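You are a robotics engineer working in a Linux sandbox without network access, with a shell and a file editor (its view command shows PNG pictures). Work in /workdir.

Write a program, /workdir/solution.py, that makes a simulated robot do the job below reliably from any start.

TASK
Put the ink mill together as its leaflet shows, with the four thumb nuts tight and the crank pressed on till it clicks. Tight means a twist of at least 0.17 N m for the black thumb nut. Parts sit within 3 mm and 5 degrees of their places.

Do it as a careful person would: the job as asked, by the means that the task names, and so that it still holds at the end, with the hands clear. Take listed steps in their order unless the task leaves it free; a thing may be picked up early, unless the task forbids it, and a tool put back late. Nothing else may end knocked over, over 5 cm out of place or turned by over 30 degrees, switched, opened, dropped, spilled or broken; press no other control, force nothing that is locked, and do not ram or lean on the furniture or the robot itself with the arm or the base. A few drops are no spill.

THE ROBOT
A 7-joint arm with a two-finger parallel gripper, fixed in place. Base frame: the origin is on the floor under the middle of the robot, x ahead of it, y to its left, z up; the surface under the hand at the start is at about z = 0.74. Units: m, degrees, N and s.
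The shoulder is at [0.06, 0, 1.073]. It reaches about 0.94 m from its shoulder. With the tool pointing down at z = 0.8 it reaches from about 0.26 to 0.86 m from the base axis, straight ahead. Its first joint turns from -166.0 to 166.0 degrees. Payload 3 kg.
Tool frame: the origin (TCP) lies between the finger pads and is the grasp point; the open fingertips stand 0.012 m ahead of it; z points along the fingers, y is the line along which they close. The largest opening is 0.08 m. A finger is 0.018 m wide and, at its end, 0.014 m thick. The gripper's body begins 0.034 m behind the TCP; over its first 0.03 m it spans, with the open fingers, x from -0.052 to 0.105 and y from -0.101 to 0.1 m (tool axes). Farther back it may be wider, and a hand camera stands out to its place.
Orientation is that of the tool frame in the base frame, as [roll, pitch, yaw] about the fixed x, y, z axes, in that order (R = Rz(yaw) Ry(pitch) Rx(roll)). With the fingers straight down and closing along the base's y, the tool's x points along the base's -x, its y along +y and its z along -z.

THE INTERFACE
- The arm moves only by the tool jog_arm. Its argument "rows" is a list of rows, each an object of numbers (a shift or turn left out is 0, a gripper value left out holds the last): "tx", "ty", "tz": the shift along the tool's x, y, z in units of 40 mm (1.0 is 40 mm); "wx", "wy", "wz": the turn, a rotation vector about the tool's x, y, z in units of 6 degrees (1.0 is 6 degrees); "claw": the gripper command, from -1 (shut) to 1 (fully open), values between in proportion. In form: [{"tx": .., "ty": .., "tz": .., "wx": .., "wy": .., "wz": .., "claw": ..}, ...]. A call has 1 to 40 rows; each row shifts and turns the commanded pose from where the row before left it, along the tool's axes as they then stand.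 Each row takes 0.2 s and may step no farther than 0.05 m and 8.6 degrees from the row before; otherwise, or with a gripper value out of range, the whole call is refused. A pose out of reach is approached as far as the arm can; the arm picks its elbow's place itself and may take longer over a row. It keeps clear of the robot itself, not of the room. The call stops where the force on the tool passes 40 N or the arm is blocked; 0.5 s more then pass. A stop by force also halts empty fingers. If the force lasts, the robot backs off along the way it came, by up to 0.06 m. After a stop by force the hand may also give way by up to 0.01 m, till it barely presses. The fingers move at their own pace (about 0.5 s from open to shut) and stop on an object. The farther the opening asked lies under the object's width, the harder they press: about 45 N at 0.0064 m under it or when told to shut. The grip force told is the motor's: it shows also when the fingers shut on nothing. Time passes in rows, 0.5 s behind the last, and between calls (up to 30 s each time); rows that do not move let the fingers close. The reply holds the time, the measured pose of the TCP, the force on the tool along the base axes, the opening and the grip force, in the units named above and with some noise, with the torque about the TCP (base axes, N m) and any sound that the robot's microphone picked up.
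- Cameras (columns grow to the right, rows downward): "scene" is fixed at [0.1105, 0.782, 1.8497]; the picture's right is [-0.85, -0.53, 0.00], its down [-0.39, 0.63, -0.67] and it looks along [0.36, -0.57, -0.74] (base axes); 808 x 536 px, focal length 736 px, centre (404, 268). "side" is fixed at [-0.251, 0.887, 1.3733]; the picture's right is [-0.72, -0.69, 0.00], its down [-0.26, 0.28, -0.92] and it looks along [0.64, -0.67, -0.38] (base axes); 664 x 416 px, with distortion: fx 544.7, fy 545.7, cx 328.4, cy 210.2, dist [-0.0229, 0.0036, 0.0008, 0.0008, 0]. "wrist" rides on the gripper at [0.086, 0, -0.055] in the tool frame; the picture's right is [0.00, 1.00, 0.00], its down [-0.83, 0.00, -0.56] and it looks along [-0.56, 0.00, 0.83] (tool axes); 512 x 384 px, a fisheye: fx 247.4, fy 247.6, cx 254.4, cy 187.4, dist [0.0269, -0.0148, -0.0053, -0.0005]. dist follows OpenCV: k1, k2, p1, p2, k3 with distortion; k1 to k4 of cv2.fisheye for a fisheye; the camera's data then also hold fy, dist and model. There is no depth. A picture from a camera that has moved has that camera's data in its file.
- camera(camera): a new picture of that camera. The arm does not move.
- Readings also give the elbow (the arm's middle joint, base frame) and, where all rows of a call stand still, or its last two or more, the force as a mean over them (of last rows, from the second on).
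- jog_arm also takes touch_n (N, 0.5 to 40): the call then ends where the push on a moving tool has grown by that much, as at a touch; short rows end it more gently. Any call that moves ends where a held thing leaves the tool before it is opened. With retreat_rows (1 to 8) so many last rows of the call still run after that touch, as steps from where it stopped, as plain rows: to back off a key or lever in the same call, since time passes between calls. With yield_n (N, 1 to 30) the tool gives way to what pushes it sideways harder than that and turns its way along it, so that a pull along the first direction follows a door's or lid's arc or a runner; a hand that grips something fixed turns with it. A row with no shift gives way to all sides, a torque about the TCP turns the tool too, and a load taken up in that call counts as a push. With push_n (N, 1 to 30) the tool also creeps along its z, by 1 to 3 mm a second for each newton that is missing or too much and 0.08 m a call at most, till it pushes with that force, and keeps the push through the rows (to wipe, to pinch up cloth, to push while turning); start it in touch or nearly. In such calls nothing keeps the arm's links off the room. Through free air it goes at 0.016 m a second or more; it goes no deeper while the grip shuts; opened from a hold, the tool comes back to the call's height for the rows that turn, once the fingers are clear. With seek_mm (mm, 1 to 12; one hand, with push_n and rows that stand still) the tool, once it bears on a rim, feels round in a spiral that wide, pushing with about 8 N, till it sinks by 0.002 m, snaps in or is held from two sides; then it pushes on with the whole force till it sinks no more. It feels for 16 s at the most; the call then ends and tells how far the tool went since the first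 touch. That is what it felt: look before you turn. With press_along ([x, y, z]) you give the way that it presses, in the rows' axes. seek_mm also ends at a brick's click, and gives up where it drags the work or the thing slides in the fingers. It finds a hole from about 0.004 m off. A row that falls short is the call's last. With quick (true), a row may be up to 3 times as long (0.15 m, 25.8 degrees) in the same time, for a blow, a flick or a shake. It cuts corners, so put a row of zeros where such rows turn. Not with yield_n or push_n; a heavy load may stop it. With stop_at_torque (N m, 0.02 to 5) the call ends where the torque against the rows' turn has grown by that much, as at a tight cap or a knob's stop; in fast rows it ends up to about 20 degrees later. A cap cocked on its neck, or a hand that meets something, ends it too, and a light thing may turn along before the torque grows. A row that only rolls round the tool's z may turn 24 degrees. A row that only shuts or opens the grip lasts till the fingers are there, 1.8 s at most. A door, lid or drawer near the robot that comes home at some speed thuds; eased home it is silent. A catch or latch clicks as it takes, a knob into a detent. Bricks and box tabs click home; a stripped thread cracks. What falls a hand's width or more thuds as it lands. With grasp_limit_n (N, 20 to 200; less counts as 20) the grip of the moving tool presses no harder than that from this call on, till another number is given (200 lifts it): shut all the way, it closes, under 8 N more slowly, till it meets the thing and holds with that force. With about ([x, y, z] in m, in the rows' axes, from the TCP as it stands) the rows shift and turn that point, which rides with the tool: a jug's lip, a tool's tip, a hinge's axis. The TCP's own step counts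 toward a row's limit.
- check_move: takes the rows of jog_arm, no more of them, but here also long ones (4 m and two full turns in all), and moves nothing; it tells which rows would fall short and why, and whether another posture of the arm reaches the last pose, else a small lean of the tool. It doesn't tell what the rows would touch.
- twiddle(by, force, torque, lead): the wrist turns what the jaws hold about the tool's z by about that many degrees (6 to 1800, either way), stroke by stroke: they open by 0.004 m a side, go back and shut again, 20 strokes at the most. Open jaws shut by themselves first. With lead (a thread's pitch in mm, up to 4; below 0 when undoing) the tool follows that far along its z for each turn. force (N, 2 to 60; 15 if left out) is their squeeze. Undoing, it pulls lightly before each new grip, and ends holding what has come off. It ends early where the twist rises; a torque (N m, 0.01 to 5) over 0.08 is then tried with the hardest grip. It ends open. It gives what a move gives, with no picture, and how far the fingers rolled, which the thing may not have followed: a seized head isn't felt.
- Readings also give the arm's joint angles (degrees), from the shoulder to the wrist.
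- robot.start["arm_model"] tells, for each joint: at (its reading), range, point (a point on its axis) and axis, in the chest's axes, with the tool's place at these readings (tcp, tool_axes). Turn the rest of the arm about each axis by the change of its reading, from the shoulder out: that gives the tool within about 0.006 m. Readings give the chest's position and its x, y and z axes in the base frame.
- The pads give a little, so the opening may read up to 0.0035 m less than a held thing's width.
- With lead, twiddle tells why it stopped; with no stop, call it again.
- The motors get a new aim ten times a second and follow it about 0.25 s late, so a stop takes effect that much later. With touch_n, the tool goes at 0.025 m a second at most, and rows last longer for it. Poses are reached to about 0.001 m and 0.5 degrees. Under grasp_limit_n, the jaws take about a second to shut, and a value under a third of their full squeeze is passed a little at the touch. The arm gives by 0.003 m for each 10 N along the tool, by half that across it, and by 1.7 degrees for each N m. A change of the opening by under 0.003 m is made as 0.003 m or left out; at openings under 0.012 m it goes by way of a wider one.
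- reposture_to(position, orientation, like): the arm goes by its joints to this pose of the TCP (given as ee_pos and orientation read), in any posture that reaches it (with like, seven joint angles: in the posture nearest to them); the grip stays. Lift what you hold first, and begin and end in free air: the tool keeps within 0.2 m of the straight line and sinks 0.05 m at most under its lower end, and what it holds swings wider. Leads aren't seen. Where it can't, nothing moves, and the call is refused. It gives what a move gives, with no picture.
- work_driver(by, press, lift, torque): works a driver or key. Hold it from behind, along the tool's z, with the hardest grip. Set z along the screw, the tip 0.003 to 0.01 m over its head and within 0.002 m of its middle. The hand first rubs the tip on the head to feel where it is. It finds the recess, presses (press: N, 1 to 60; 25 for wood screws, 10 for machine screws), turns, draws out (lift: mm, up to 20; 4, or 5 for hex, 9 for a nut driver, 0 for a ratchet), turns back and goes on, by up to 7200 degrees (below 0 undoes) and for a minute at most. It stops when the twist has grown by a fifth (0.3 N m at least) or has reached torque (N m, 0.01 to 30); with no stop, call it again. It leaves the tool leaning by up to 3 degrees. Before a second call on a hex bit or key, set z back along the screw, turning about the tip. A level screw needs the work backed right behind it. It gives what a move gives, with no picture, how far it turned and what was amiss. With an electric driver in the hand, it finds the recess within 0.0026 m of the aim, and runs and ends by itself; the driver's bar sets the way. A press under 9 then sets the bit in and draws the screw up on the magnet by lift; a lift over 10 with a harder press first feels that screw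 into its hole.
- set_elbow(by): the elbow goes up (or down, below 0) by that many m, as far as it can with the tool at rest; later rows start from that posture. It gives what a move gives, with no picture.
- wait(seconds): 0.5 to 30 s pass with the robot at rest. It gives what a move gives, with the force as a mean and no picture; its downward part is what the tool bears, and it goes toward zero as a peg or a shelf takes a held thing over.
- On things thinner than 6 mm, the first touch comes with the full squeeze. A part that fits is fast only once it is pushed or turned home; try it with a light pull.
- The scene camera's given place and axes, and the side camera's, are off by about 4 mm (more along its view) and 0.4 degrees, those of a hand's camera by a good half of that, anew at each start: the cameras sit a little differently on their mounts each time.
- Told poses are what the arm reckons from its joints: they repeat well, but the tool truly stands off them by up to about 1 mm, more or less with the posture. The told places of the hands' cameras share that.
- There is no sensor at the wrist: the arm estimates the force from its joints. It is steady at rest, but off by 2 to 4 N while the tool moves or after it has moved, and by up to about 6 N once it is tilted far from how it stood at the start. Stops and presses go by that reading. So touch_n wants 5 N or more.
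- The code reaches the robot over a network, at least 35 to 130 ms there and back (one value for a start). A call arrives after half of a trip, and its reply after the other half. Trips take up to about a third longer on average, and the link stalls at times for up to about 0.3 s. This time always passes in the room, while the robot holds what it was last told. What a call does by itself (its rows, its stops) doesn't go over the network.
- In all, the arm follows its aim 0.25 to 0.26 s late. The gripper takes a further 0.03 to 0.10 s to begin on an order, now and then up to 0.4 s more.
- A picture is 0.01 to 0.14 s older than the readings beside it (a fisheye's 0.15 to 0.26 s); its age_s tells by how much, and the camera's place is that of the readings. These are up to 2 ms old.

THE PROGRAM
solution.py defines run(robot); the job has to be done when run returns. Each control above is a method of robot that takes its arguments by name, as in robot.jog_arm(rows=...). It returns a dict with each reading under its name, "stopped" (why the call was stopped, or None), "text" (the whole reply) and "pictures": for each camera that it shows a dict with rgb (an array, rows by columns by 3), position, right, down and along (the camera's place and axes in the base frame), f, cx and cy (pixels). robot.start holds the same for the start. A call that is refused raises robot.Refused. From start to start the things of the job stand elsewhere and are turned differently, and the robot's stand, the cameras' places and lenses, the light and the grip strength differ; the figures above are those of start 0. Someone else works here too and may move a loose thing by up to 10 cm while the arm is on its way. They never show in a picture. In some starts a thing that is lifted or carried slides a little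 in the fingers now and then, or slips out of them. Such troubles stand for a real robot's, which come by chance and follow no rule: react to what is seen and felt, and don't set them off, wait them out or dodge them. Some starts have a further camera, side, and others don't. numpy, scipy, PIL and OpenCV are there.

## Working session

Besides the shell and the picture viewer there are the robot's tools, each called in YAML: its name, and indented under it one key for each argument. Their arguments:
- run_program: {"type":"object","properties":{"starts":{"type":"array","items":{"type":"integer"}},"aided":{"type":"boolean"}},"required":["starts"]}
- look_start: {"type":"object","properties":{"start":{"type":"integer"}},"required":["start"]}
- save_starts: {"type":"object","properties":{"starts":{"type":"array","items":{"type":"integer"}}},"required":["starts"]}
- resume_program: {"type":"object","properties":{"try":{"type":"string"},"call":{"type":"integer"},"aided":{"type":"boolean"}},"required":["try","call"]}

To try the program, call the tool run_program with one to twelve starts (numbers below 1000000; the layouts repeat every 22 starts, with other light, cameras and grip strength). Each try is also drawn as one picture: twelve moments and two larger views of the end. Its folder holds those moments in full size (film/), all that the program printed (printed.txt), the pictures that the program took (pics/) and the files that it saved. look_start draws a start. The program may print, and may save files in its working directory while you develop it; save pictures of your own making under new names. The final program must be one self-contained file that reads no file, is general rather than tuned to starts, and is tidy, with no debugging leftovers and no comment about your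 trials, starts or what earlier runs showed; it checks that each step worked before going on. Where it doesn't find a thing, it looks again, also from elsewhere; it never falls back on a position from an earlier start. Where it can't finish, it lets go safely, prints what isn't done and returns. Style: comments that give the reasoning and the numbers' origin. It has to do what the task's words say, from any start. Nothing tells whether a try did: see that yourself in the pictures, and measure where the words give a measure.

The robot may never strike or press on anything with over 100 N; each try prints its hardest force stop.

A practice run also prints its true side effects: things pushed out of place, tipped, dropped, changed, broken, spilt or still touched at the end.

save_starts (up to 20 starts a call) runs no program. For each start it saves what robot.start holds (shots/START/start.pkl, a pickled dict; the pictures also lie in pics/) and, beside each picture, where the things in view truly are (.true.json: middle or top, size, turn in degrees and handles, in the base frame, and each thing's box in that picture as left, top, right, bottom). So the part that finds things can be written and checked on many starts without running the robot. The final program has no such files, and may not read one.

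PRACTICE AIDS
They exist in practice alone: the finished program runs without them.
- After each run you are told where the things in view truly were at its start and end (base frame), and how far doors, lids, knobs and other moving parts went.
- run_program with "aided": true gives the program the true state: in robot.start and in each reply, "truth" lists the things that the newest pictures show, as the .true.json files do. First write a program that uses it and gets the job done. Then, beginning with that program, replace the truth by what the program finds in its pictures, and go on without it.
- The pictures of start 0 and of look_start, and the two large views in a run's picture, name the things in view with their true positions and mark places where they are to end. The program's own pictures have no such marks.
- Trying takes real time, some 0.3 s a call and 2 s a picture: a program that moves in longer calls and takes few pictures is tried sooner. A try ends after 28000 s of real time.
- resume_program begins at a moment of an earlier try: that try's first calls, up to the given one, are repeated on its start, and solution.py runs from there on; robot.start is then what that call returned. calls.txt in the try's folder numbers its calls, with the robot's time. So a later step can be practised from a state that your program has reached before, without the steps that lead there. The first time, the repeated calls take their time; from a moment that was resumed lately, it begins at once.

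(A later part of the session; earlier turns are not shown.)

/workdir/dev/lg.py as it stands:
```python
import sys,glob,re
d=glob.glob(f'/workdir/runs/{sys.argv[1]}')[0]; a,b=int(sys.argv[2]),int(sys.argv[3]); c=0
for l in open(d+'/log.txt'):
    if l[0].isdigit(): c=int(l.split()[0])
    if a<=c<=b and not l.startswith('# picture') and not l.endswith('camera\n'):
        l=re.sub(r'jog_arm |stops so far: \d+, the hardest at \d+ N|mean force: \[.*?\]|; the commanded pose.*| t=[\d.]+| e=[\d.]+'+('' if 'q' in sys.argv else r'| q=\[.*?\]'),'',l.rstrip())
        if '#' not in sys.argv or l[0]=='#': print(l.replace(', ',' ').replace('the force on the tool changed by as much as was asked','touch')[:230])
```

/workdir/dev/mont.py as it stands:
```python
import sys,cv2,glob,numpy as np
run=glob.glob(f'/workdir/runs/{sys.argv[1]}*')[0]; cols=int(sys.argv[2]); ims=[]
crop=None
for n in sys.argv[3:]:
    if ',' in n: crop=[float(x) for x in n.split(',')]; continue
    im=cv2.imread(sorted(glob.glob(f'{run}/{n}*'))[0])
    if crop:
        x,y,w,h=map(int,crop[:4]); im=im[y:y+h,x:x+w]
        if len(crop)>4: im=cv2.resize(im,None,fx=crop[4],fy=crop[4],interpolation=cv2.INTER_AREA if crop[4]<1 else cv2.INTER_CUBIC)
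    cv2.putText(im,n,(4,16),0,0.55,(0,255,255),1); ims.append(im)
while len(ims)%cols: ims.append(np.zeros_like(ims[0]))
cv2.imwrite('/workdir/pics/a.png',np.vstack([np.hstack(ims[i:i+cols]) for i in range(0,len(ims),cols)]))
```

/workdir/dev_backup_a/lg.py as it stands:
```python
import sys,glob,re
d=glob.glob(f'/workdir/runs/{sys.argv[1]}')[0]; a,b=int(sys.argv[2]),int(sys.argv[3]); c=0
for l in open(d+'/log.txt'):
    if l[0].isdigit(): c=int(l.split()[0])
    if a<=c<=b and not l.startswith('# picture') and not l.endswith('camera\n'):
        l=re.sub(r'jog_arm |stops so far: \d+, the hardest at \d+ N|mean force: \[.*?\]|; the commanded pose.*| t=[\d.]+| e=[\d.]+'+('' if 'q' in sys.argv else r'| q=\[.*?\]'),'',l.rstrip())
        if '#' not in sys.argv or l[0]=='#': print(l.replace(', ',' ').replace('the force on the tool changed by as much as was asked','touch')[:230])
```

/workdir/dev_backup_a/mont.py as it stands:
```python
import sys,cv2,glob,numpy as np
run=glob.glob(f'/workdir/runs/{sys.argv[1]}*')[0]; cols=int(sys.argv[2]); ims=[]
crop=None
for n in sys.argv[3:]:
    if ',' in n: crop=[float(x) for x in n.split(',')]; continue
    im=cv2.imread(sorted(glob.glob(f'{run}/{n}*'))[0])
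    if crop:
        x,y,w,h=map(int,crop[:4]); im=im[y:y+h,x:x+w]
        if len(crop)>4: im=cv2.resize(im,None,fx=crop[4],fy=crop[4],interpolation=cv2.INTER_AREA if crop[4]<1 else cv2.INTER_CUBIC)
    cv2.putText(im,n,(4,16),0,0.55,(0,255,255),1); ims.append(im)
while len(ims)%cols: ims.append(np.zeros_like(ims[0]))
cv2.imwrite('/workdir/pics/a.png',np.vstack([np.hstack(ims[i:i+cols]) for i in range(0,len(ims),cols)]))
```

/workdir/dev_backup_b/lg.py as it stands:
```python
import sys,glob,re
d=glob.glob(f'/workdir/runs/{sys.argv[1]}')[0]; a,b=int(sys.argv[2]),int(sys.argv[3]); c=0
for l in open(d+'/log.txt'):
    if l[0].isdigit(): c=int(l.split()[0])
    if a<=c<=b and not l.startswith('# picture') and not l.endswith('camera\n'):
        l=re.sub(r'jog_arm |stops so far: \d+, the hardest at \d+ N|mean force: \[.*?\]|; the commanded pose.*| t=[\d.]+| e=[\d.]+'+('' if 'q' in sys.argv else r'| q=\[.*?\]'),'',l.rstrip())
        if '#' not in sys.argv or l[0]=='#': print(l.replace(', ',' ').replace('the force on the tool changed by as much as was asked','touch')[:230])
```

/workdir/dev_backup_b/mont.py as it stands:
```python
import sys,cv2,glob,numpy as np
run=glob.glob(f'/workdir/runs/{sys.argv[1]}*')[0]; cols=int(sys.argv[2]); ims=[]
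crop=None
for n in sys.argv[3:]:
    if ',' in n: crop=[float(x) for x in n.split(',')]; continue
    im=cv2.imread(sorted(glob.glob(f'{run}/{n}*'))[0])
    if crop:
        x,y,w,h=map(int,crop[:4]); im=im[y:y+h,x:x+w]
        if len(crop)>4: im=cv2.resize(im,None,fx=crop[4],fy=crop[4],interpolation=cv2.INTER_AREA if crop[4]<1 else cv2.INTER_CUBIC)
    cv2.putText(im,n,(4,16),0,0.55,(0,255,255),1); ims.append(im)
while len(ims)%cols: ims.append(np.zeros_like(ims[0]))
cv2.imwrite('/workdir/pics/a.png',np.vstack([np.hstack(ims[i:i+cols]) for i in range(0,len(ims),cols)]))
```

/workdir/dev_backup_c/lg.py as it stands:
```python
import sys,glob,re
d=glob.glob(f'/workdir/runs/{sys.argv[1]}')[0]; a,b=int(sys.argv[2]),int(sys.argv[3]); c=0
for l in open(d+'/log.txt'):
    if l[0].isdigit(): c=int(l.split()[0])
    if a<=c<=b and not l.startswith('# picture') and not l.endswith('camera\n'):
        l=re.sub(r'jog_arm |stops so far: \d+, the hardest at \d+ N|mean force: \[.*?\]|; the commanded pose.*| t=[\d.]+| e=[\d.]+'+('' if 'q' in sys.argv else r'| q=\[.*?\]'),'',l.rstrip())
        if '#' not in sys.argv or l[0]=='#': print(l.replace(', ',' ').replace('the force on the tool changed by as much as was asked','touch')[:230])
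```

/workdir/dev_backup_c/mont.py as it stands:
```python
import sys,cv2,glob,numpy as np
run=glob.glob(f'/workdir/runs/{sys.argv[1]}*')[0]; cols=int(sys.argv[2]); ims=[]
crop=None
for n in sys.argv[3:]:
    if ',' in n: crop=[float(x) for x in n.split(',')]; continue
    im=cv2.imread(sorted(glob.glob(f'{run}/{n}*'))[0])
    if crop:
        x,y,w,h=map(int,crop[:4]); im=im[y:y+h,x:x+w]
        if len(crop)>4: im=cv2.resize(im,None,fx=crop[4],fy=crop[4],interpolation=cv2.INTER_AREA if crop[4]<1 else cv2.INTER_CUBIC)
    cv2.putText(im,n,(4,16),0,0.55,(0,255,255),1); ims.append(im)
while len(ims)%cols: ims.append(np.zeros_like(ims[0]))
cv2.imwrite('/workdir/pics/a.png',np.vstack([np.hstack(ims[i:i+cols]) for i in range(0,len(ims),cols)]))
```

View /workdir/pics/a.png

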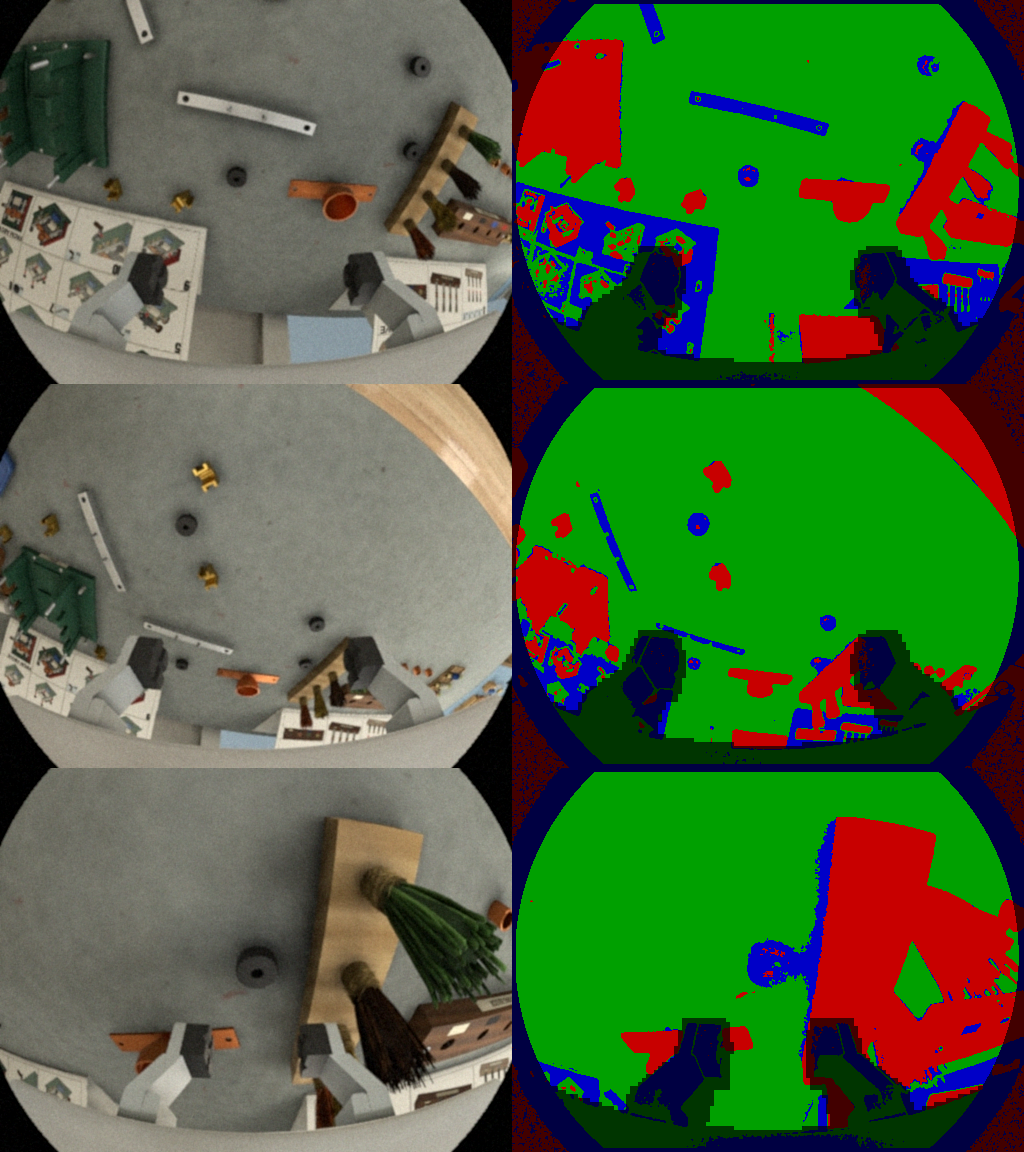

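```bash
cd /workdir/dev; python lg.py 022_start49 785 900 | cut -c1-190
```

```text
785 ((rows 5) (touch_n 6)) p=[0.6844 -0.1206 0.855] F=[1.3 0.6 -0.9] M=[0.06 0.03 0.15] w=0.0435 g=31.2 stopped in row 5: touch
# felt -0.0445 [-0.3 -0.3 0.0 | 0.2 0.0 -0.1] [1.3 0.6 -0.9]
786 ((rows 1)) p=[0.6844 -0.1206 0.855] F=[1.5 0.0 -0.9] M=[0.04 0.04 0.18] w=0.0497 g=0.0 
787 ((rows 6)) p=[0.6839 -0.1206 0.9] F=[2.7 -1.3 -2.2] M=[0.12 0.08 -0.01] w=0.0497 g=0.1
# frame 0.779 [-0.1 -0.2 1.3 | -0.0 0.1 0.1]
# seated 0.952 -0.101 (0.983 0.974) [0.2 -0.1 -0.1 | -0.1 0.2 0.3]
# ======== step 17 call 788 cpu 168
789 ((rows 17)) p=[0.711 -0.4235 0.8651] F=[1.8 -0.1 -0.5] M=[0.13 0.12 -0.03] w=0.0797 g=0.1
791 ((rows 20)) p=[0.6875 -0.4782 0.8654] F=[2.2 -1.6 -1.1] M=[0.21 -0.02 0.14] w=0.0797 g=0.1
# identify ((0.732 0.332) (0.431 0.514) (0.732 0.331))
# studied guard 0.732 0.332 [-0.000864 -0.00573 1]
793 ((rows 8)) p=[0.7156 -0.4584 0.8685] F=[1.9 -0.4 -0.3] M=[0.14 -0.09 0.16] w=0.03 g=0.1
# close look guard 0.992 [-0.3 -0.4 -0.0 | 0.0 0.0 -0.0]
# take 1.71 True 0.0158 0.03 [0.8 -35 0.814 0 -0 41] skew 0.328 [0.0648 -1.44e-12 75]
795 ((rows 2)) p=[0.7158 -0.458 0.8579] F=[1.7 -0.5 -1.6] M=[-0.01 -0.09 0.14] w=0.03 g=0.0
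796 ((rows 9) (touch_n 6)) p=[0.7154 -0.4576 0.8143] F=[2.2 -0.8 -2.5] M=[0.05 0.01 0.22] w=0.03 g=0.0
797 ((rows 1)) p=[0.7153 -0.4577 0.8146] F=[1.8 -0.7 -1.7] M=[0.08 -0.03 0.2] w=0.0154 g=31.9 
# gripped 0.0154 [0.1 0.6 -1.1 | -0.0 -0.3 -0.0]
798 ((rows 5)) p=[0.7155 -0.4577 0.8547] F=[1.4 -0.6 -3.4] M=[0.2 -0.09 -0.07] w=0.0154 g=30.9
# in hand 0.0154 0.914 [-0.1 0.2 -0.5 | 0.1 -0.3 -0.0]
800 ((rows 21)) p=[0.714 -0.4436 0.9501] F=[2.0 -1.5 -2.1] M=[0.17 0.18 0.15] w=0.0 g=24.2 stopped in row 4: the held thing left the tool
# MISS it slipped out of the fingers
801 ((rows 8)) p=[0.6558 -0.4047 0.9405] F=[2.8 -0.4 -1.0] M=[0.05 -0.01 0.16] w=0.0799 g=0.0
# found guard 0.982 [0.0528 -0.362 0.00806] 90
# found guard 0.229 [0.0155 -0.3 0.0084] 5.69
803 ((rows 11)) p=[0.696 -0.4139 0.8053] F=[0.1 -0.6 -2.6] M=[0.03 -0.05 -0.02] w=0.0799 g=0.0
805 ((rows 24)) p=[0.6864 -0.4737 0.806] F=[0.0 -0.3 -3.0] M=[0.11 -0.36 0.09] w=0.0799 g=0.0
# identify ((0.705 90.2) (0.233 90.1) (0.706 90.2))
# studied guard 0.706 90.2 [0.000557 -1 -0.00284]
# TROUBLE it slipped out of the fingers
807 ((rows 21)) p=[0.6398 -0.4528 0.8114] F=[2.7 -0.6 -0.6] M=[-0.05 0.02 -0.01] w=0.0273 g=0.1
# close look guard 0.855 [-0.5 0.0 -2.2 | -0.0 0.1 0.0]
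# take 7.33 False 0.0134 0.027 [0.737 -38.1 0.757 -20.8 -34.2 149] skew 0.0319 [36.5 -66.2 44]
809 ((rows 2)) p=[0.6403 -0.4541 0.802] F=[1.4 -0.9 -0.5] M=[0.01 -0.21 0.05] w=0.0273 g=0.1
810 ((rows 10) (touch_n 6)) p=[0.6413 -0.4547 0.7584] F=[0.9 -2.3 0.0] M=[0.13 -0.09 0.2] w=0.0273 g=0.0 stopped in row 10: touch
811 ((rows 1)) p=[0.6413 -0.4546 0.7585] F=[1.2 -2.3 -0.4] M=[0.15 -0.12 0.18] w=0.0135 g=30.8 
# gripped 0.0135 [1.4 -0.7 -0.8 | 0.0 0.2 -0.0]
812 ((rows 5)) p=[0.6404 -0.4546 0.7987] F=[1.7 -1.4 -3.8] M=[-0.12 0.1 -0.09] w=0.0135 g=31.4
# or slid 0.769 0.771 [0.2 0.4 -0.4 | -0.3 0.0 -0.3]
# in hand 0.0135 0.769 [0.1 0.4 -0.3 | -0.2 -0.0 -0.2]
814 ((rows 21)) p=[0.3226 -0.2746 0.8237] F=[0.7 0.9 -3.6] M=[0.0 -0.07 0.14] w=0.0135 g=30.9
# or slid 0.738 0.741 [0.7 -0.2 -0.4 | -0.2 0.1 -0.3]
# in hand 0.0135 0.738 [0.6 -0.1 -0.3 | -0.2 0.1 -0.2]
816 ((rows 11) (touch_n 6)) p=[0.3209 -0.2754 0.7964] F=[-0.7 0.5 -1.6] M=[0.07 -0.31 0.04] w=0.0135 g=31.1 stopped in row 11: touch
817 ((rows 1)) p=[0.3209 -0.2754 0.7963] F=[-0.4 0.6 -2.0] M=[0.07 -0.3 0.05] w=0.0265 g=0.0 
818 ((rows 6)) p=[0.3209 -0.2754 0.8411] F=[0.6 0.5 -4.3] M=[0.13 -0.16 -0.04] w=0.0265 g=0.1
819 ((rows 12)) p=[0.3914 -0.2742 0.8652] F=[2.3 -0.9 -0.3] M=[0.18 0.02 0.2] w=0.0794 g=0.1
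821 ((rows 12)) p=[0.3564 -0.2693 0.8646] F=[2.1 -1.2 -0.9] M=[0.05 0.01 0.11] w=0.0794 g=0.1
# identify ((0.0899 0.159) (0.118 0.159) (0.831 90))
# studied guard 0.831 90 [-1.56e-09 -1 3.56e-10]
823 ((rows 21)) p=[0.421 -0.1686 0.8159] F=[1.5 -2.2 -1.5] M=[0.04 -0.13 0.11] w=0.0505 g=0.0
# close look guard 0.875 [-0.7 0.0 -3.1 | 0.0 0.3 -0.0]
# take 12.9 False 0.0134 0.051 [0.401 -25.4 0.761 -32.9 -23.9 135] skew 8 [38.3 66.2 49.6]
825 ((rows 2)) p=[0.4218 -0.1711 0.8061] F=[0.4 -1.9 -1.2] M=[-0.04 -0.07 0.06] w=0.0505 g=0.0
826 ((rows 9) (touch_n 6)) p=[0.4232 -0.1717 0.7617] F=[0.5 -1.8 1.5] M=[0.22 -0.19 0.18] w=0.0505 g=0.1
827 ((rows 1)) p=[0.4233 -0.1719 0.762] F=[0.4 -1.7 1.1] M=[0.17 -0.3 0.21] w=0.0135 g=30.8 
# gripped 0.0135 [1.1 -0.9 -0.3 | 0.1 0.2 0.5]
828 ((rows 5)) p=[0.4234 -0.1721 0.8014] F=[1.5 -1.1 -1.2] M=[0.1 -0.09 -0.05] w=0.0135 g=30.6
# or slid 0.549 0.8 [-0.7 0.4 -1.0 | 3.2 -0.2 1.3] SLID
# in hand 0.0135 0.8 [-0.7 0.4 -1.0 | 3.2 -0.2 1.3]
830 set_elbow ((by 0.3)) p=[0.4235 -0.1721 0.8014] F=[1.5 -1.1 -1.1] M=[0.11 -0.09 -0.06] w=0.0135 g=31.1 out of reach approached as far as the arm can: row 1
# elbow 0.311
831 ((rows 21)) p=[0.4464 -0.2379 0.832] F=[-0.4 1.5 -1.7] M=[-0.22 -0.37 0.15] w=0.0135 g=30.6
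# or slid 0.758 0.751 [-0.3 0.0 0.0 | -0.2 0.3 -0.1]
# in hand 0.0135 0.758 [-0.1 0.0 -0.0 | -0.2 0.1 -0.0]
833 ((rows 12) (touch_n 6)) p=[0.4465 -0.2375 0.7997] F=[0.9 0.1 -0.6] M=[-0.18 -0.2 0.11] w=0.0135 g=30.8
834 ((rows 1)) p=[0.4464 -0.2375 0.7997] F=[-0.1 0.3 -1.4] M=[-0.16 -0.36 0.11] w=0.0505 g=0.1 
835 ((rows 6)) p=[0.4459 -0.2385 0.8448] F=[1.0 0.5 -3.2] M=[0.08 -0.15 0.16] w=0.0505 g=0.1
836 set_elbow ((by 0.3)) p=[0.4459 -0.2384 0.8446] F=[1.0 0.6 -3.0] M=[0.07 -0.16 0.17] w=0.0505 g=0.2 out of reach approached as far as the arm can: row 1
# elbow 0.122
837 ((rows 13)) p=[0.3878 -0.2744 0.8684] F=[1.0 -2.1 0.2] M=[0.21 -0.2 0.13] w=0.0794 g=0.2
839 ((rows 12)) p=[0.3539 -0.2669 0.8683] F=[0.6 -1.1 -0.9] M=[0.22 -0.06 0.15] w=0.0794 g=0.1
# identify ((0.0493 1.36) (0.054 1.36) (0.703 90))
# studied guard 0.703 90 [2.91e-10 1 3.44e-10]
841 ((rows 27)) p=[0.446 -0.2646 0.817] F=[0.3 -1.0 -1.7] M=[-0.05 -0.34 0.29] w=0.0319 g=0.1
# close look guard 0.532 [0.8 -0.0 1.5 | -0.0 -0.0 -0.0]
# take 21 False 0.0134 0.032 [0.467 -34.4 0.762 -29.8 -12.1 -48.1] skew 13.7 [-8.54 -66.2 22]
843 ((rows 2)) p=[0.4466 -0.2636 0.8072] F=[0.8 -1.8 -2.5] M=[-0.06 -0.05 0.07] w=0.0319 g=0.1
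844 ((rows 10) (touch_n 6)) p=[0.4453 -0.2637 0.7626] F=[2.2 -0.5 -1.0] M=[-0.05 0.08 0.04] w=0.0319 g=0.2
845 ((rows 1)) p=[0.4457 -0.2632 0.7631] F=[1.0 -1.0 0.4] M=[-0.11 -0.25 0.2] w=0.0138 g=30.4 
# gripped 0.0138 [-0.0 -0.1 -1.1 | -0.1 0.0 0.1]
846 ((rows 5)) p=[0.4447 -0.2631 0.802] F=[1.3 -1.2 -3.6] M=[-0.13 -0.21 0.03] w=0.0138 g=31.5
# or slid 0.325 0.957 [0.7 0.1 11.9 | -0.1 11.3 0.4] SLID
# in hand 0.0138 0.957 [0.7 0.1 11.9 | -0.1 11.3 0.4]
848 set_elbow ((by 0.3)) p=[0.4453 -0.2634 0.8028] F=[1.4 -2.5 -4.4] M=[-0.07 -0.13 0.09] w=0.0138 g=31.1 out of reach approached as far as the arm can: row 1
# elbow 0.163
849 ((rows 36)) p=[0.3762 -0.1946 0.7967] F=[0.9 -2.6 -1.5] M=[0.16 -0.05 0.05] w=0.0138 g=31.3
# in hand 0.0138 0.97 [-0.0 0.0 0.1 | -0.0 -0.0 -0.0]
851 ((rows 12) (touch_n 6)) p=[0.3764 -0.195 0.7646] F=[1.3 -1.8 -0.7] M=[-0.04 -0.22 0.11] w=0.0138 g=30.9 stopped in row 12: touch
852 ((rows 1)) p=[0.3764 -0.195 0.7645] F=[0.8 -2.1 -1.2] M=[-0.04 -0.22 0.03] w=0.0316 g=0.0 
853 ((rows 6)) p=[0.3758 -0.1945 0.8094] F=[1.1 -1.8 -2.4] M=[-0.04 -0.18 0.04] w=0.0316 g=0.1
854 set_elbow ((by 0.3)) p=[0.3758 -0.1944 0.8093] F=[1.1 -1.8 -2.3] M=[-0.03 -0.18 0.04] w=0.0316 g=0.0 out of reach approached as far as the arm can: row 1
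# elbow 0.3
855 ((rows 12)) p=[0.4473 -0.2495 0.8661] F=[-0.2 0.0 -1.4] M=[0.0 -0.38 0.2] w=0.0799 g=0.1
857 ((rows 12)) p=[0.4151 -0.2336 0.8653] F=[0.5 -0.7 -1.2] M=[0.12 -0.28 0.2] w=0.0799 g=0.1
# identify ((0.00868 0.281) (0.018 0.281) (0.87 90))
# studied guard 0.87 90 [1.47e-09 -1 4.84e-10]
859 ((rows 28)) p=[0.3787 -0.2589 0.8159] F=[-0.2 -0.6 -0.9] M=[0.05 -0.4 0.09] w=0.051 g=0.0
# close look guard 0.907 [-1.2 -0.0 -1.3 | -0.0 0.1 0.0]
# take 23 False 0.0134 0.051 [0.41 -38.8 0.761 34.9 20.9 -49.6] skew 8 [38.3 66.2 49.6]
861 ((rows 2)) p=[0.3795 -0.2569 0.8064] F=[0.2 -0.7 -0.9] M=[0.0 -0.25 0.18] w=0.051 g=0.1
862 ((rows 10) (touch_n 6)) p=[0.3802 -0.2568 0.7618] F=[-1.2 -0.7 0.3] M=[-0.11 -0.26 0.06] w=0.051 g=0.2
863 ((rows 1)) p=[0.3792 -0.2573 0.7621] F=[-0.7 -0.3 0.6] M=[-0.06 -0.22 0.08] w=0.0135 g=30.8 
# gripped 0.0135 [0.3 -0.2 -1.0 | 0.0 -0.1 0.3]
864 ((rows 5)) p=[0.3794 -0.2565 0.802] F=[-0.1 0.0 -3.6] M=[0.2 -0.27 -0.03] w=0.0135 g=31.0
# or slid 0.515 0.88 [-0.1 0.4 -1.3 | 3.6 -0.3 1.7] SLID
# in hand 0.0135 0.88 [-0.1 0.4 -1.3 | 3.6 -0.3 1.7]
866 set_elbow ((by 0.3)) p=[0.3795 -0.2566 0.8019] F=[1.1 0.0 -3.2] M=[0.12 -0.25 0.14] w=0.0135 g=31.1 out of reach approached as far as the arm can: row 1
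# elbow 0.201
867 ((rows 35)) p=[0.5155 -0.2191 0.9092] F=[-0.1 0.2 -2.1] M=[0.19 -0.28 0.0] w=0.0 g=23.7 stopped in row 32: the held thing left the tool
# MISS it slipped out of the fingers
868 set_elbow ((by 0.3)) p=[0.5157 -0.2193 0.9088] F=[-0.5 0.2 -1.9] M=[0.2 -0.31 0.12] w=0.0 g=23.9 out of reach approached as far as the arm can: row 1
# elbow 0.202
869 ((rows 25)) p=[0.5156 -0.2195 0.9408] F=[1.6 -1.2 -2.8] M=[0.16 0.03 0.22] w=0.0799 g=0.2
# found guard 0.966 [-0.206 -0.157 0.00787] 90
871 ((rows 17)) p=[0.4638 -0.2759 0.8048] F=[1.2 0.8 -1.2] M=[-0.12 -0.12 0.13] w=0.0799 g=0.1
873 ((rows 16)) p=[0.4528 -0.2419 0.8063] F=[1.3 -0.6 -1.3] M=[-0.02 -0.08 0.19] w=0.0799 g=0.0
# identify ((0.741 89.8) (0.127 90) (0.742 89.8))
# studied guard 0.742 89.8 [-0.00312 -1 0.00431]
# TROUBLE it slipped out of the fingers
875 ((rows 22)) p=[0.4531 -0.1844 0.8157] F=[1.6 -2.5 -2.3] M=[-0.02 -0.05 0.02] w=0.051 g=0.0
# close look guard 0.865 [0.9 -0.0 -2.1 | 0.0 0.3 -0.0]
# take 8.53 False 0.0134 0.051 [0.435 -25.5 0.761 -40.6 2.98 76.4] skew 8.14 [38.2 -66.2 51]
877 ((rows 2)) p=[0.4522 -0.1871 0.8063] F=[1.1 -2.3 -1.3] M=[0.05 -0.17 0.08] w=0.051 g=0.0
878 ((rows 10) (touch_n 6)) p=[0.4521 -0.1871 0.761] F=[1.2 -0.3 -1.5] M=[-0.19 -0.06 0.16] w=0.051 g=0.0
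879 ((rows 1)) p=[0.4523 -0.1866 0.7621] F=[1.8 -0.3 0.4] M=[-0.18 -0.02 0.1] w=0.0135 g=31.5 
# gripped 0.0135 [0.5 0.1 -0.9 | -0.1 -0.3 -0.0]
880 ((rows 5)) p=[0.4518 -0.1867 0.8016] F=[1.8 -2.2 -3.2] M=[-0.08 -0.04 -0.15] w=0.0135 g=31.4
# or slid 0.527 0.783 [-0.2 -0.1 -0.7 | -3.0 0.2 -1.5] SLID
# in hand 0.0135 0.783 [-0.2 -0.1 -0.7 | -3.0 0.2 -1.5]
882 set_elbow ((by 0.3)) p=[0.4519 -0.1868 0.8015] F=[1.7 -2.5 -3.2] M=[-0.07 -0.05 -0.15] w=0.0135 g=30.9 out of reach approached as far as the arm can: row 1
# elbow 0.183
883 ((rows 26)) p=[0.3618 -0.2504 0.8331] F=[0.1 -0.4 -1.5] M=[-0.18 -0.11 -0.03] w=0.0135 g=31.3
# or slid 0.753 0.756 [1.1 -0.1 -0.6 | -0.1 0.1 -0.5]
# in hand 0.0135 0.753 [1.0 -0.1 -0.5 | -0.1 0.0 -0.4]
885 ((rows 12) (touch_n 6)) p=[0.362 -0.2504 0.8022] F=[-0.9 1.2 -1.4] M=[-0.09 -0.14 -0.01] w=0.0135 g=31.4 stopped in row 12: touch
886 ((rows 1)) p=[0.3621 -0.2503 0.8022] F=[-0.3 0.8 -1.9] M=[0.01 -0.08 0.04] w=0.0505 g=0.0 
887 ((rows 6)) p=[0.3617 -0.2508 0.8473] F=[-0.9 -0.1 -2.8] M=[0.01 -0.28 -0.09] w=0.0505 g=0.0
888 set_elbow ((by 0.3)) p=[0.362 -0.2505 0.8478] F=[-1.6 -0.5 -2.3] M=[0.12 -0.35 -0.13] w=0.0505 g=0.0 out of reach approached as far as the arm can: row 1
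# elbow 0.218
889 ((rows 12)) p=[0.4262 -0.2759 0.866] F=[1.5 -1.2 -0.3] M=[0.02 -0.02 0.11] w=0.0794 g=0.0
891 ((rows 12)) p=[0.3964 -0.2558 0.8673] F=[1.5 -1.6 -0.6] M=[0.03 0.07 0.13] w=0.0794 g=0.1
# identify ((0.0723 0.76) (0.148 0.76) (0.914 90))
# studied guard 0.914 90 [-1.42e-09 -1 6.43e-10]
893 ((rows 17)) p=[0.3654 -0.1778 0.8175] F=[1.4 -0.7 0.2] M=[-0.02 -0.17 0.01] w=0.0505 g=0.1
# close look guard 0.839 [0.4 0.0 -1.7 | 0.0 0.1 0.0]
# take 13.2 False 0.0134 0.051 [0.355 -30.5 0.763 -35.9 -20.8 106] skew 11.6 [37.6 -66.2 53.3]
895 ((rows 2)) p=[0.3657 -0.1808 0.8085] F=[2.0 -0.3 -1.2] M=[-0.23 -0.01 0.04] w=0.0505 g=0.1
896 ((rows 10) (touch_n 6)) p=[0.367 -0.1798 0.7631] F=[-0.2 -2.0 0.6] M=[0.13 -0.18 0.14] w=0.0505 g=0.0
897 ((rows 1)) p=[0.3669 -0.1798 0.7632] F=[-0.3 -2.2 1.1] M=[0.17 -0.12 0.09] w=0.0135 g=30.8 
# gripped 0.0135 [-0.5 -0.9 -0.3 | 0.2 -0.2 0.2]
898 ((rows 5)) p=[0.3661 -0.1804 0.8027] F=[0.7 -1.2 -3.8] M=[-0.22 -0.13 0.05] w=0.0135 g=30.5
# or slid 0.549 0.848 [-0.6 -0.0 0.0 | -1.9 1.0 -1.9] SLID
# in hand 0.0135 0.848 [-0.6 -0.0 0.0 | -1.9 1.0 -1.9]
900 set_elbow ((by 0.3)) p=[0.3661 -0.1803 0.8026] F=[0.7 -1.3 -4.0] M=[-0.23 -0.12 0.05] w=0.0135 g=31.2 out of reach approached as far as the arm can: row 1
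# elbow 0.271
```

```bash
cd /workdir/dev; python lg.py 022_start45 190 430 '#' | cut -c1-150 | grep -v 'found' | head -120; ls ../runs/022_start45 | grep -E '^s(19|2|3|4)' | tr '\n' ' '
```

```text
# close look cap bar 0.906 [0.2 1.0 -0.0 | -0.0 0.0 -0.1]
# take 0.303 True 0.0416 0.056 [0.534 -6.53 0.765 0 -0 -9.21] skew 0 [-1.02e-08 1.25e-09 25.5]
# gripped 0.041 [-0.5 1.1 -0.5 | 0.0 -0.2 0.2]
# or slid 0.808 0.819 [0.2 -0.3 0.1 | -0.3 -1.9 -0.3]
# in hand 0.041 0.808 [-0.2 -0.2 0.1 | -0.1 -0.4 -0.1]
# MISS it slipped out of the fingers
# identify ((0.516 51.5) (0.169 47.6))
# studied cap bar 0.516 51.5 [0.729 -0.283 0.623]
# TROUBLE it slipped out of the fingers
# close look cap bar 0.891 [-0.3 0.2 -0.0 | 0.0 -0.0 -0.0]
# take 2.4 True 0.014 0.028 [0.467 32.3 0.755 9.18 -3.96 66.7] skew 4.91e-16 [-38.7 -4.61e-10 22.4]
# gripped 0.0133 [-0.1 -0.2 0.9 | -0.2 -0.3 -0.1]
# in hand 0.0133 0.955 [-0.5 -0.2 0.4 | 0.0 -0.0 -0.2]
# or slid 0.812 0.849 [0.1 -0.0 -0.3 | 0.0 -1.2 0.0]
# in hand 0.0133 0.812 [0.3 -0.0 0.0 | 0.0 -0.2 0.0]
# frame 0.709 [-0.2 0.1 0.0 | -0.1 0.0 -0.0]
# felt 19.4 [-3.0 -0.1 -19.1 | -0.2 0.2 0.1] [0.2 1.2 -1.8]
# sought 14.1 [-0.8 -2.7 -14.2 | 0.1 -2.3 3.7] [1.6 0.3 -0.3]
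# TROUBLE it doesn't go in
# or slid 0.612 0.821 [-0.1 0.0 -0.3 | -0.3 -2.9 0.1] SLID
# in hand 0.0133 0.821 [-0.1 0.0 -0.3 | -0.3 -2.9 0.1]
# frame 0.747 [-0.0 -0.1 0.1 | -0.1 0.0 -0.0]
# or slid 0.812 0.828 [-0.3 0.0 0.2 | -0.0 0.0 -0.0]
# in hand 0.0133 0.812 [-0.2 0.0 0.1 | -0.0 -0.0 -0.0]
# frame 0.703 [-0.1 -0.4 0.1 | -0.0 -0.0 -0.0]
# felt 15 [-2.9 0.3 -14.8 | -0.3 -0.2 -0.0] [-1.2 1.4 1.7]
# sought 14.6 [-1.2 0.4 -14.6 | 0.4 -0.6 -0.0] [-1 -0.5 0.8]
# TROUBLE it doesn't go in
# in hand 0.0133 0.91 [-0.0 0.0 0.0 | -0.0 -0.1 -0.0]
# identify ((0.891 0.115) (0.894 0.115) (0.887 0))
# studied cap bar 0.894 0.115 [0.00183 0.000827 1]
# close look cap bar 0.89 [0.3 -0.5 -0.0 | -0.0 -0.0 -0.2]
# take 2.41 True 0.014 0.028 [0.547 -33 0.756 6.74 -7.39 42.4] skew 0.0474 [-38.7 -2.39e-12 22.5]
# gripped 0.0133 [-0.4 -0.3 0.4 | 0.4 -0.4 0.4]
# in hand 0.0133 0.851 [0.0 0.2 -0.1 | 0.0 -0.1 0.0]
# in hand 0.0133 0.915 [-0.4 0.0 0.2 | 0.0 -0.2 0.1]
# frame 0.759 [0.0 0.0 -0.1 | -0.0 -0.0 -0.1]
# felt 16.9 [-3.5 -1.0 -16.5 | -0.2 -0.5 0.1] [-1.7 -0.3 -1.1]
# sought 0.559 [0.4 0.4 -0.6 | -0.2 0.2 0.2] [-1.8 0.4 -1.1]
# frame 0.763 [0.1 -0.2 0.3 | -0.0 -0.1 -0.1]
# seated 0.968 0.419 (0.85 0.595) [0.6 -0.3 0.4 | 0.3 0.2 -0.5]
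# ======== step 11 call 258 cpu 150
# close look cap bar 0 [0.6 4.6 1.4 | 1.8 -0.7 1.5]
# MISS it isn't where it was
# elbow 0.0862
# gone cap bar 0.497 (0.303) [0.00978 -0.0782 0.007]
# identify ((0.533 28.2) (0 28.2) (0.231 51.4))
# studied cap bar 0.533 28.2 [0.419 -0.218 0.881]
# TROUBLE it isn't where it was
# close look cap bar 0.345 [12.1 1.1 -5.5 | -0.0 0.0 -0.0]
# elbow 0.128
# identify ((0.531 28.2) (0 28.2) (0.237 119))
# studied cap bar 0.531 28.2 [0.419 -0.218 0.881]
# close look cap bar 0.435 [20.3 2.9 -9.0 | 0.0 -0.0 0.1]
# close look cap bar 0 [5.4 0.4 -2.5 | -0.0 0.0 -0.1]
# MISS it isn't where it was
# elbow 0.127
# identify ((0 90) (0 90) (0.23 105))
# studied cap bar 0.23 105 [-0.0428 0.966 -0.254]
# identify ((0.00974 0) (0.0118 0))
# studied cap bar 0.0118 0 [-1.59e-10 1.43e-11 1]
# identify ((0.509 111) (0.0479 111) (0.428 29.1))
# studied cap bar 0.509 111 [-0.339 0.868 -0.364]
# TROUBLE it isn't where it was
# close look cap bar 0.103 [4.1 -2.2 -9.0 | -2.2 5.7 -2.4]
# MISS it isn't where it was
# elbow 0.188
# identify ((0 90) (0.0226 90) (0.239 103))
# studied cap bar 0.239 103 [-0.033 0.974 -0.226]
# identify ((0.0177 106) (0.0141 106))
# studied cap bar 0.0177 106 [-0.0208 0.963 -0.269]
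# identify ((0.394 69.3) (0.0442 64.2) (0.24 115))
# studied cap bar 0.394 69.3 [0.354 0.866 0.353]
# identify ((0.00566 21) (0.0302 15.3))
# studied cap bar 0.0302 15.3 [-0.00289 0.263 0.965]
# elbow 0.0319
# elbow 0.0673
# identify ((0.734 70.1) (0 85.9) (0.268 125))
# studied cap bar 0.734 70.1 [0.425 0.839 0.34]
# TROUBLE it isn't where it was
# close look cap bar 0.825 [-5.1 2.2 1.0 | -0.0 -0.1 -0.0]
# take 17.3 False 0.012 0.027 [0.677 -17.8 0.78 36.7 -8.51 112] skew 2.42 [0 6 0]
# gripped 0 [-0.3 0.0 -0.7 | 0.3 -0.1 0.0]
# TROUBLE the fingers don't get hold of it
# elbow 0.129
# close look cap bar 0.377 [-3.8 0.8 2.8 | 1.4 2.7 1.1]
# identify ((0.0492 70.1) (0.0667 66.5) (0.696 87.7))
# studied cap bar 0.696 87.7 [0.0811 0.996 0.0403]
# close look cap bar 0.537 [1.1 -0.1 -0.1 | 0.0 0.1 0.0]
# take 16.8 False 0.012 0.027 [0.682 -17.5 0.756 18.6 7.45 112] skew 2.31 [0.805 6 4.4]
# gripped 0.013 [0.3 0.7 -0.2 | 0.1 0.2 0.2]
# or slid 0.145 0.476 [-2.8 1.2 -4.9 | -0.2 1.3 -1.1]
# in hand 0.013 0.145 [0.2 0.0 0.2 | 0.0 0.1 0.1]
# or slid 0 0.16 [-5.8 0.0 1.1 | 0.0 16.0 1.0]
# in hand 0.013 0 [-0.0 0.0 0.1 | 0.0 0.0 0.1]
# identify ((0.569 87.4) (0.361 97.4) (0.588 0))
# studied cap bar 0.588 0 [-1.01e-10 1.7e-10 1]
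# close look cap bar 0.729 [4.3 0.4 -0.0 | -0.0 -0.0 0.1]
# take 0.303 True 0.0416 0.056 [0.568 -26.7 0.766 0 -0 -89.3] skew 1.95e-16 [6.96e-09 1.37e-09 25.5]
# gripped 0 [0.6 0.4 -1.6 | 0.2 -0.2 -0.1]
# TROUBLE the fingers don't get hold of it
# elbow 0.0388
# close look cap bar 0.591 [-5.0 -0.1 -0.0 | 0.0 0.0 -0.9]
# take 0.303 True 0.0416 0.056 [0.573 -26.7 0.766 0 -0 89.8] skew 1.53e-24 [1.04e-08 -1.91e-09 25.5]
# gripped 0 [-0.3 -0.3 -1.5 | 0.2 -0.0 -0.1]
# TROUBLE the fingers don't get hold of it
# close look cap bar 0.326 [6.5 -0.1 -0.0 | 0.0 -0.0 -0.3]
# identify ((0.634 0) (0.622 0) (0.746 0))
# studied cap bar 0.746 0 [-1.48e-10 1.68e-10 1]
# close look cap bar 0.511 [-1.0 0.1 -0.0 | -0.0 -0.0 0.2]
# take 1.22 True 0.014 0.028 [0.587 -26.7 0.756 0 -0 0.129] skew 1.66e-16 [1.5e-09 -2.53e-09 15.5]
# gripped 0.0126 [-0.4 -0.1 0.0 | 0.1 -0.1 -0.1]
# or slid 0.566 0.603 [6.0 -0.0 4.0 | -0.0 -1.2 0.0]
# in hand 0.0126 0.566 [-1.5 -0.0 3.6 | 0.0 -0.2 -0.0]
# or slid 0.59 0.597 [9.7 -0.1 -0.2 | 0.0 0.1 0.1]
# in hand 0.0126 0.59 [-0.6 -0.1 -0.2 | 0.0 0.1 0.1]
# frame 0.904 [-0.1 -0.6 0.7 | 0.0 0.2 -0.0]
s191near.jpg s196held.jpg s203study0.jpg s203study1.jpg s205near.jpg s210held.jpg s212held.jpg s222held.jpg s224held.jpg s234held.jpg s241study0.jpg s241study1.jpg s243near.jpg s248held.jpg s250held.jpg s258in.jpg s260near.jpg s267study0.jpg s267study1.jpg s269near.jpg s274study0.jpg s274study1.jpg s276near.jpg s278near.jpg s285study0.jpg s285study1.jpg s289study0.jpg s289study1.jpg s305study0.jpg s305study1.jpg s307near.jpg s314study0.jpg s314study1.jpg s318study0.jpg s318study1.jpg s334study0.jpg s334study1.jpg s338study0.jpg s338study1.jpg s368study0.jpg s368study1.jpg s370near.jpg s378near.jpg s382study0.jpg s382study1.jpg s384near.jpg s389held.jpg s391held.jpg s398study0.jpg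 s398study1.jpg s400near.jpg s408near.jpg s415near.jpg s419study0.jpg s419study1.jpg s421near.jpg s426held.jpg s428held.jpg s436held.jpg s446held.jpg s453study0.jpg s453study1.jpg s455near.jpg s462near.jpg s470near.jpg s475held.jpg s477held.jpg s479held.jpg s481held.jpg s488study0.jpg s488study1.jpg s490near.jpg 
```

```bash
cd /workdir/dev; python mont.py 022_start45 3 0,0,1024,768,0.62 s203study0 s203study1 s212held s260near s267study0 s368study0 s368study1 s382study0 s398study0
```

```text
(no output)
```

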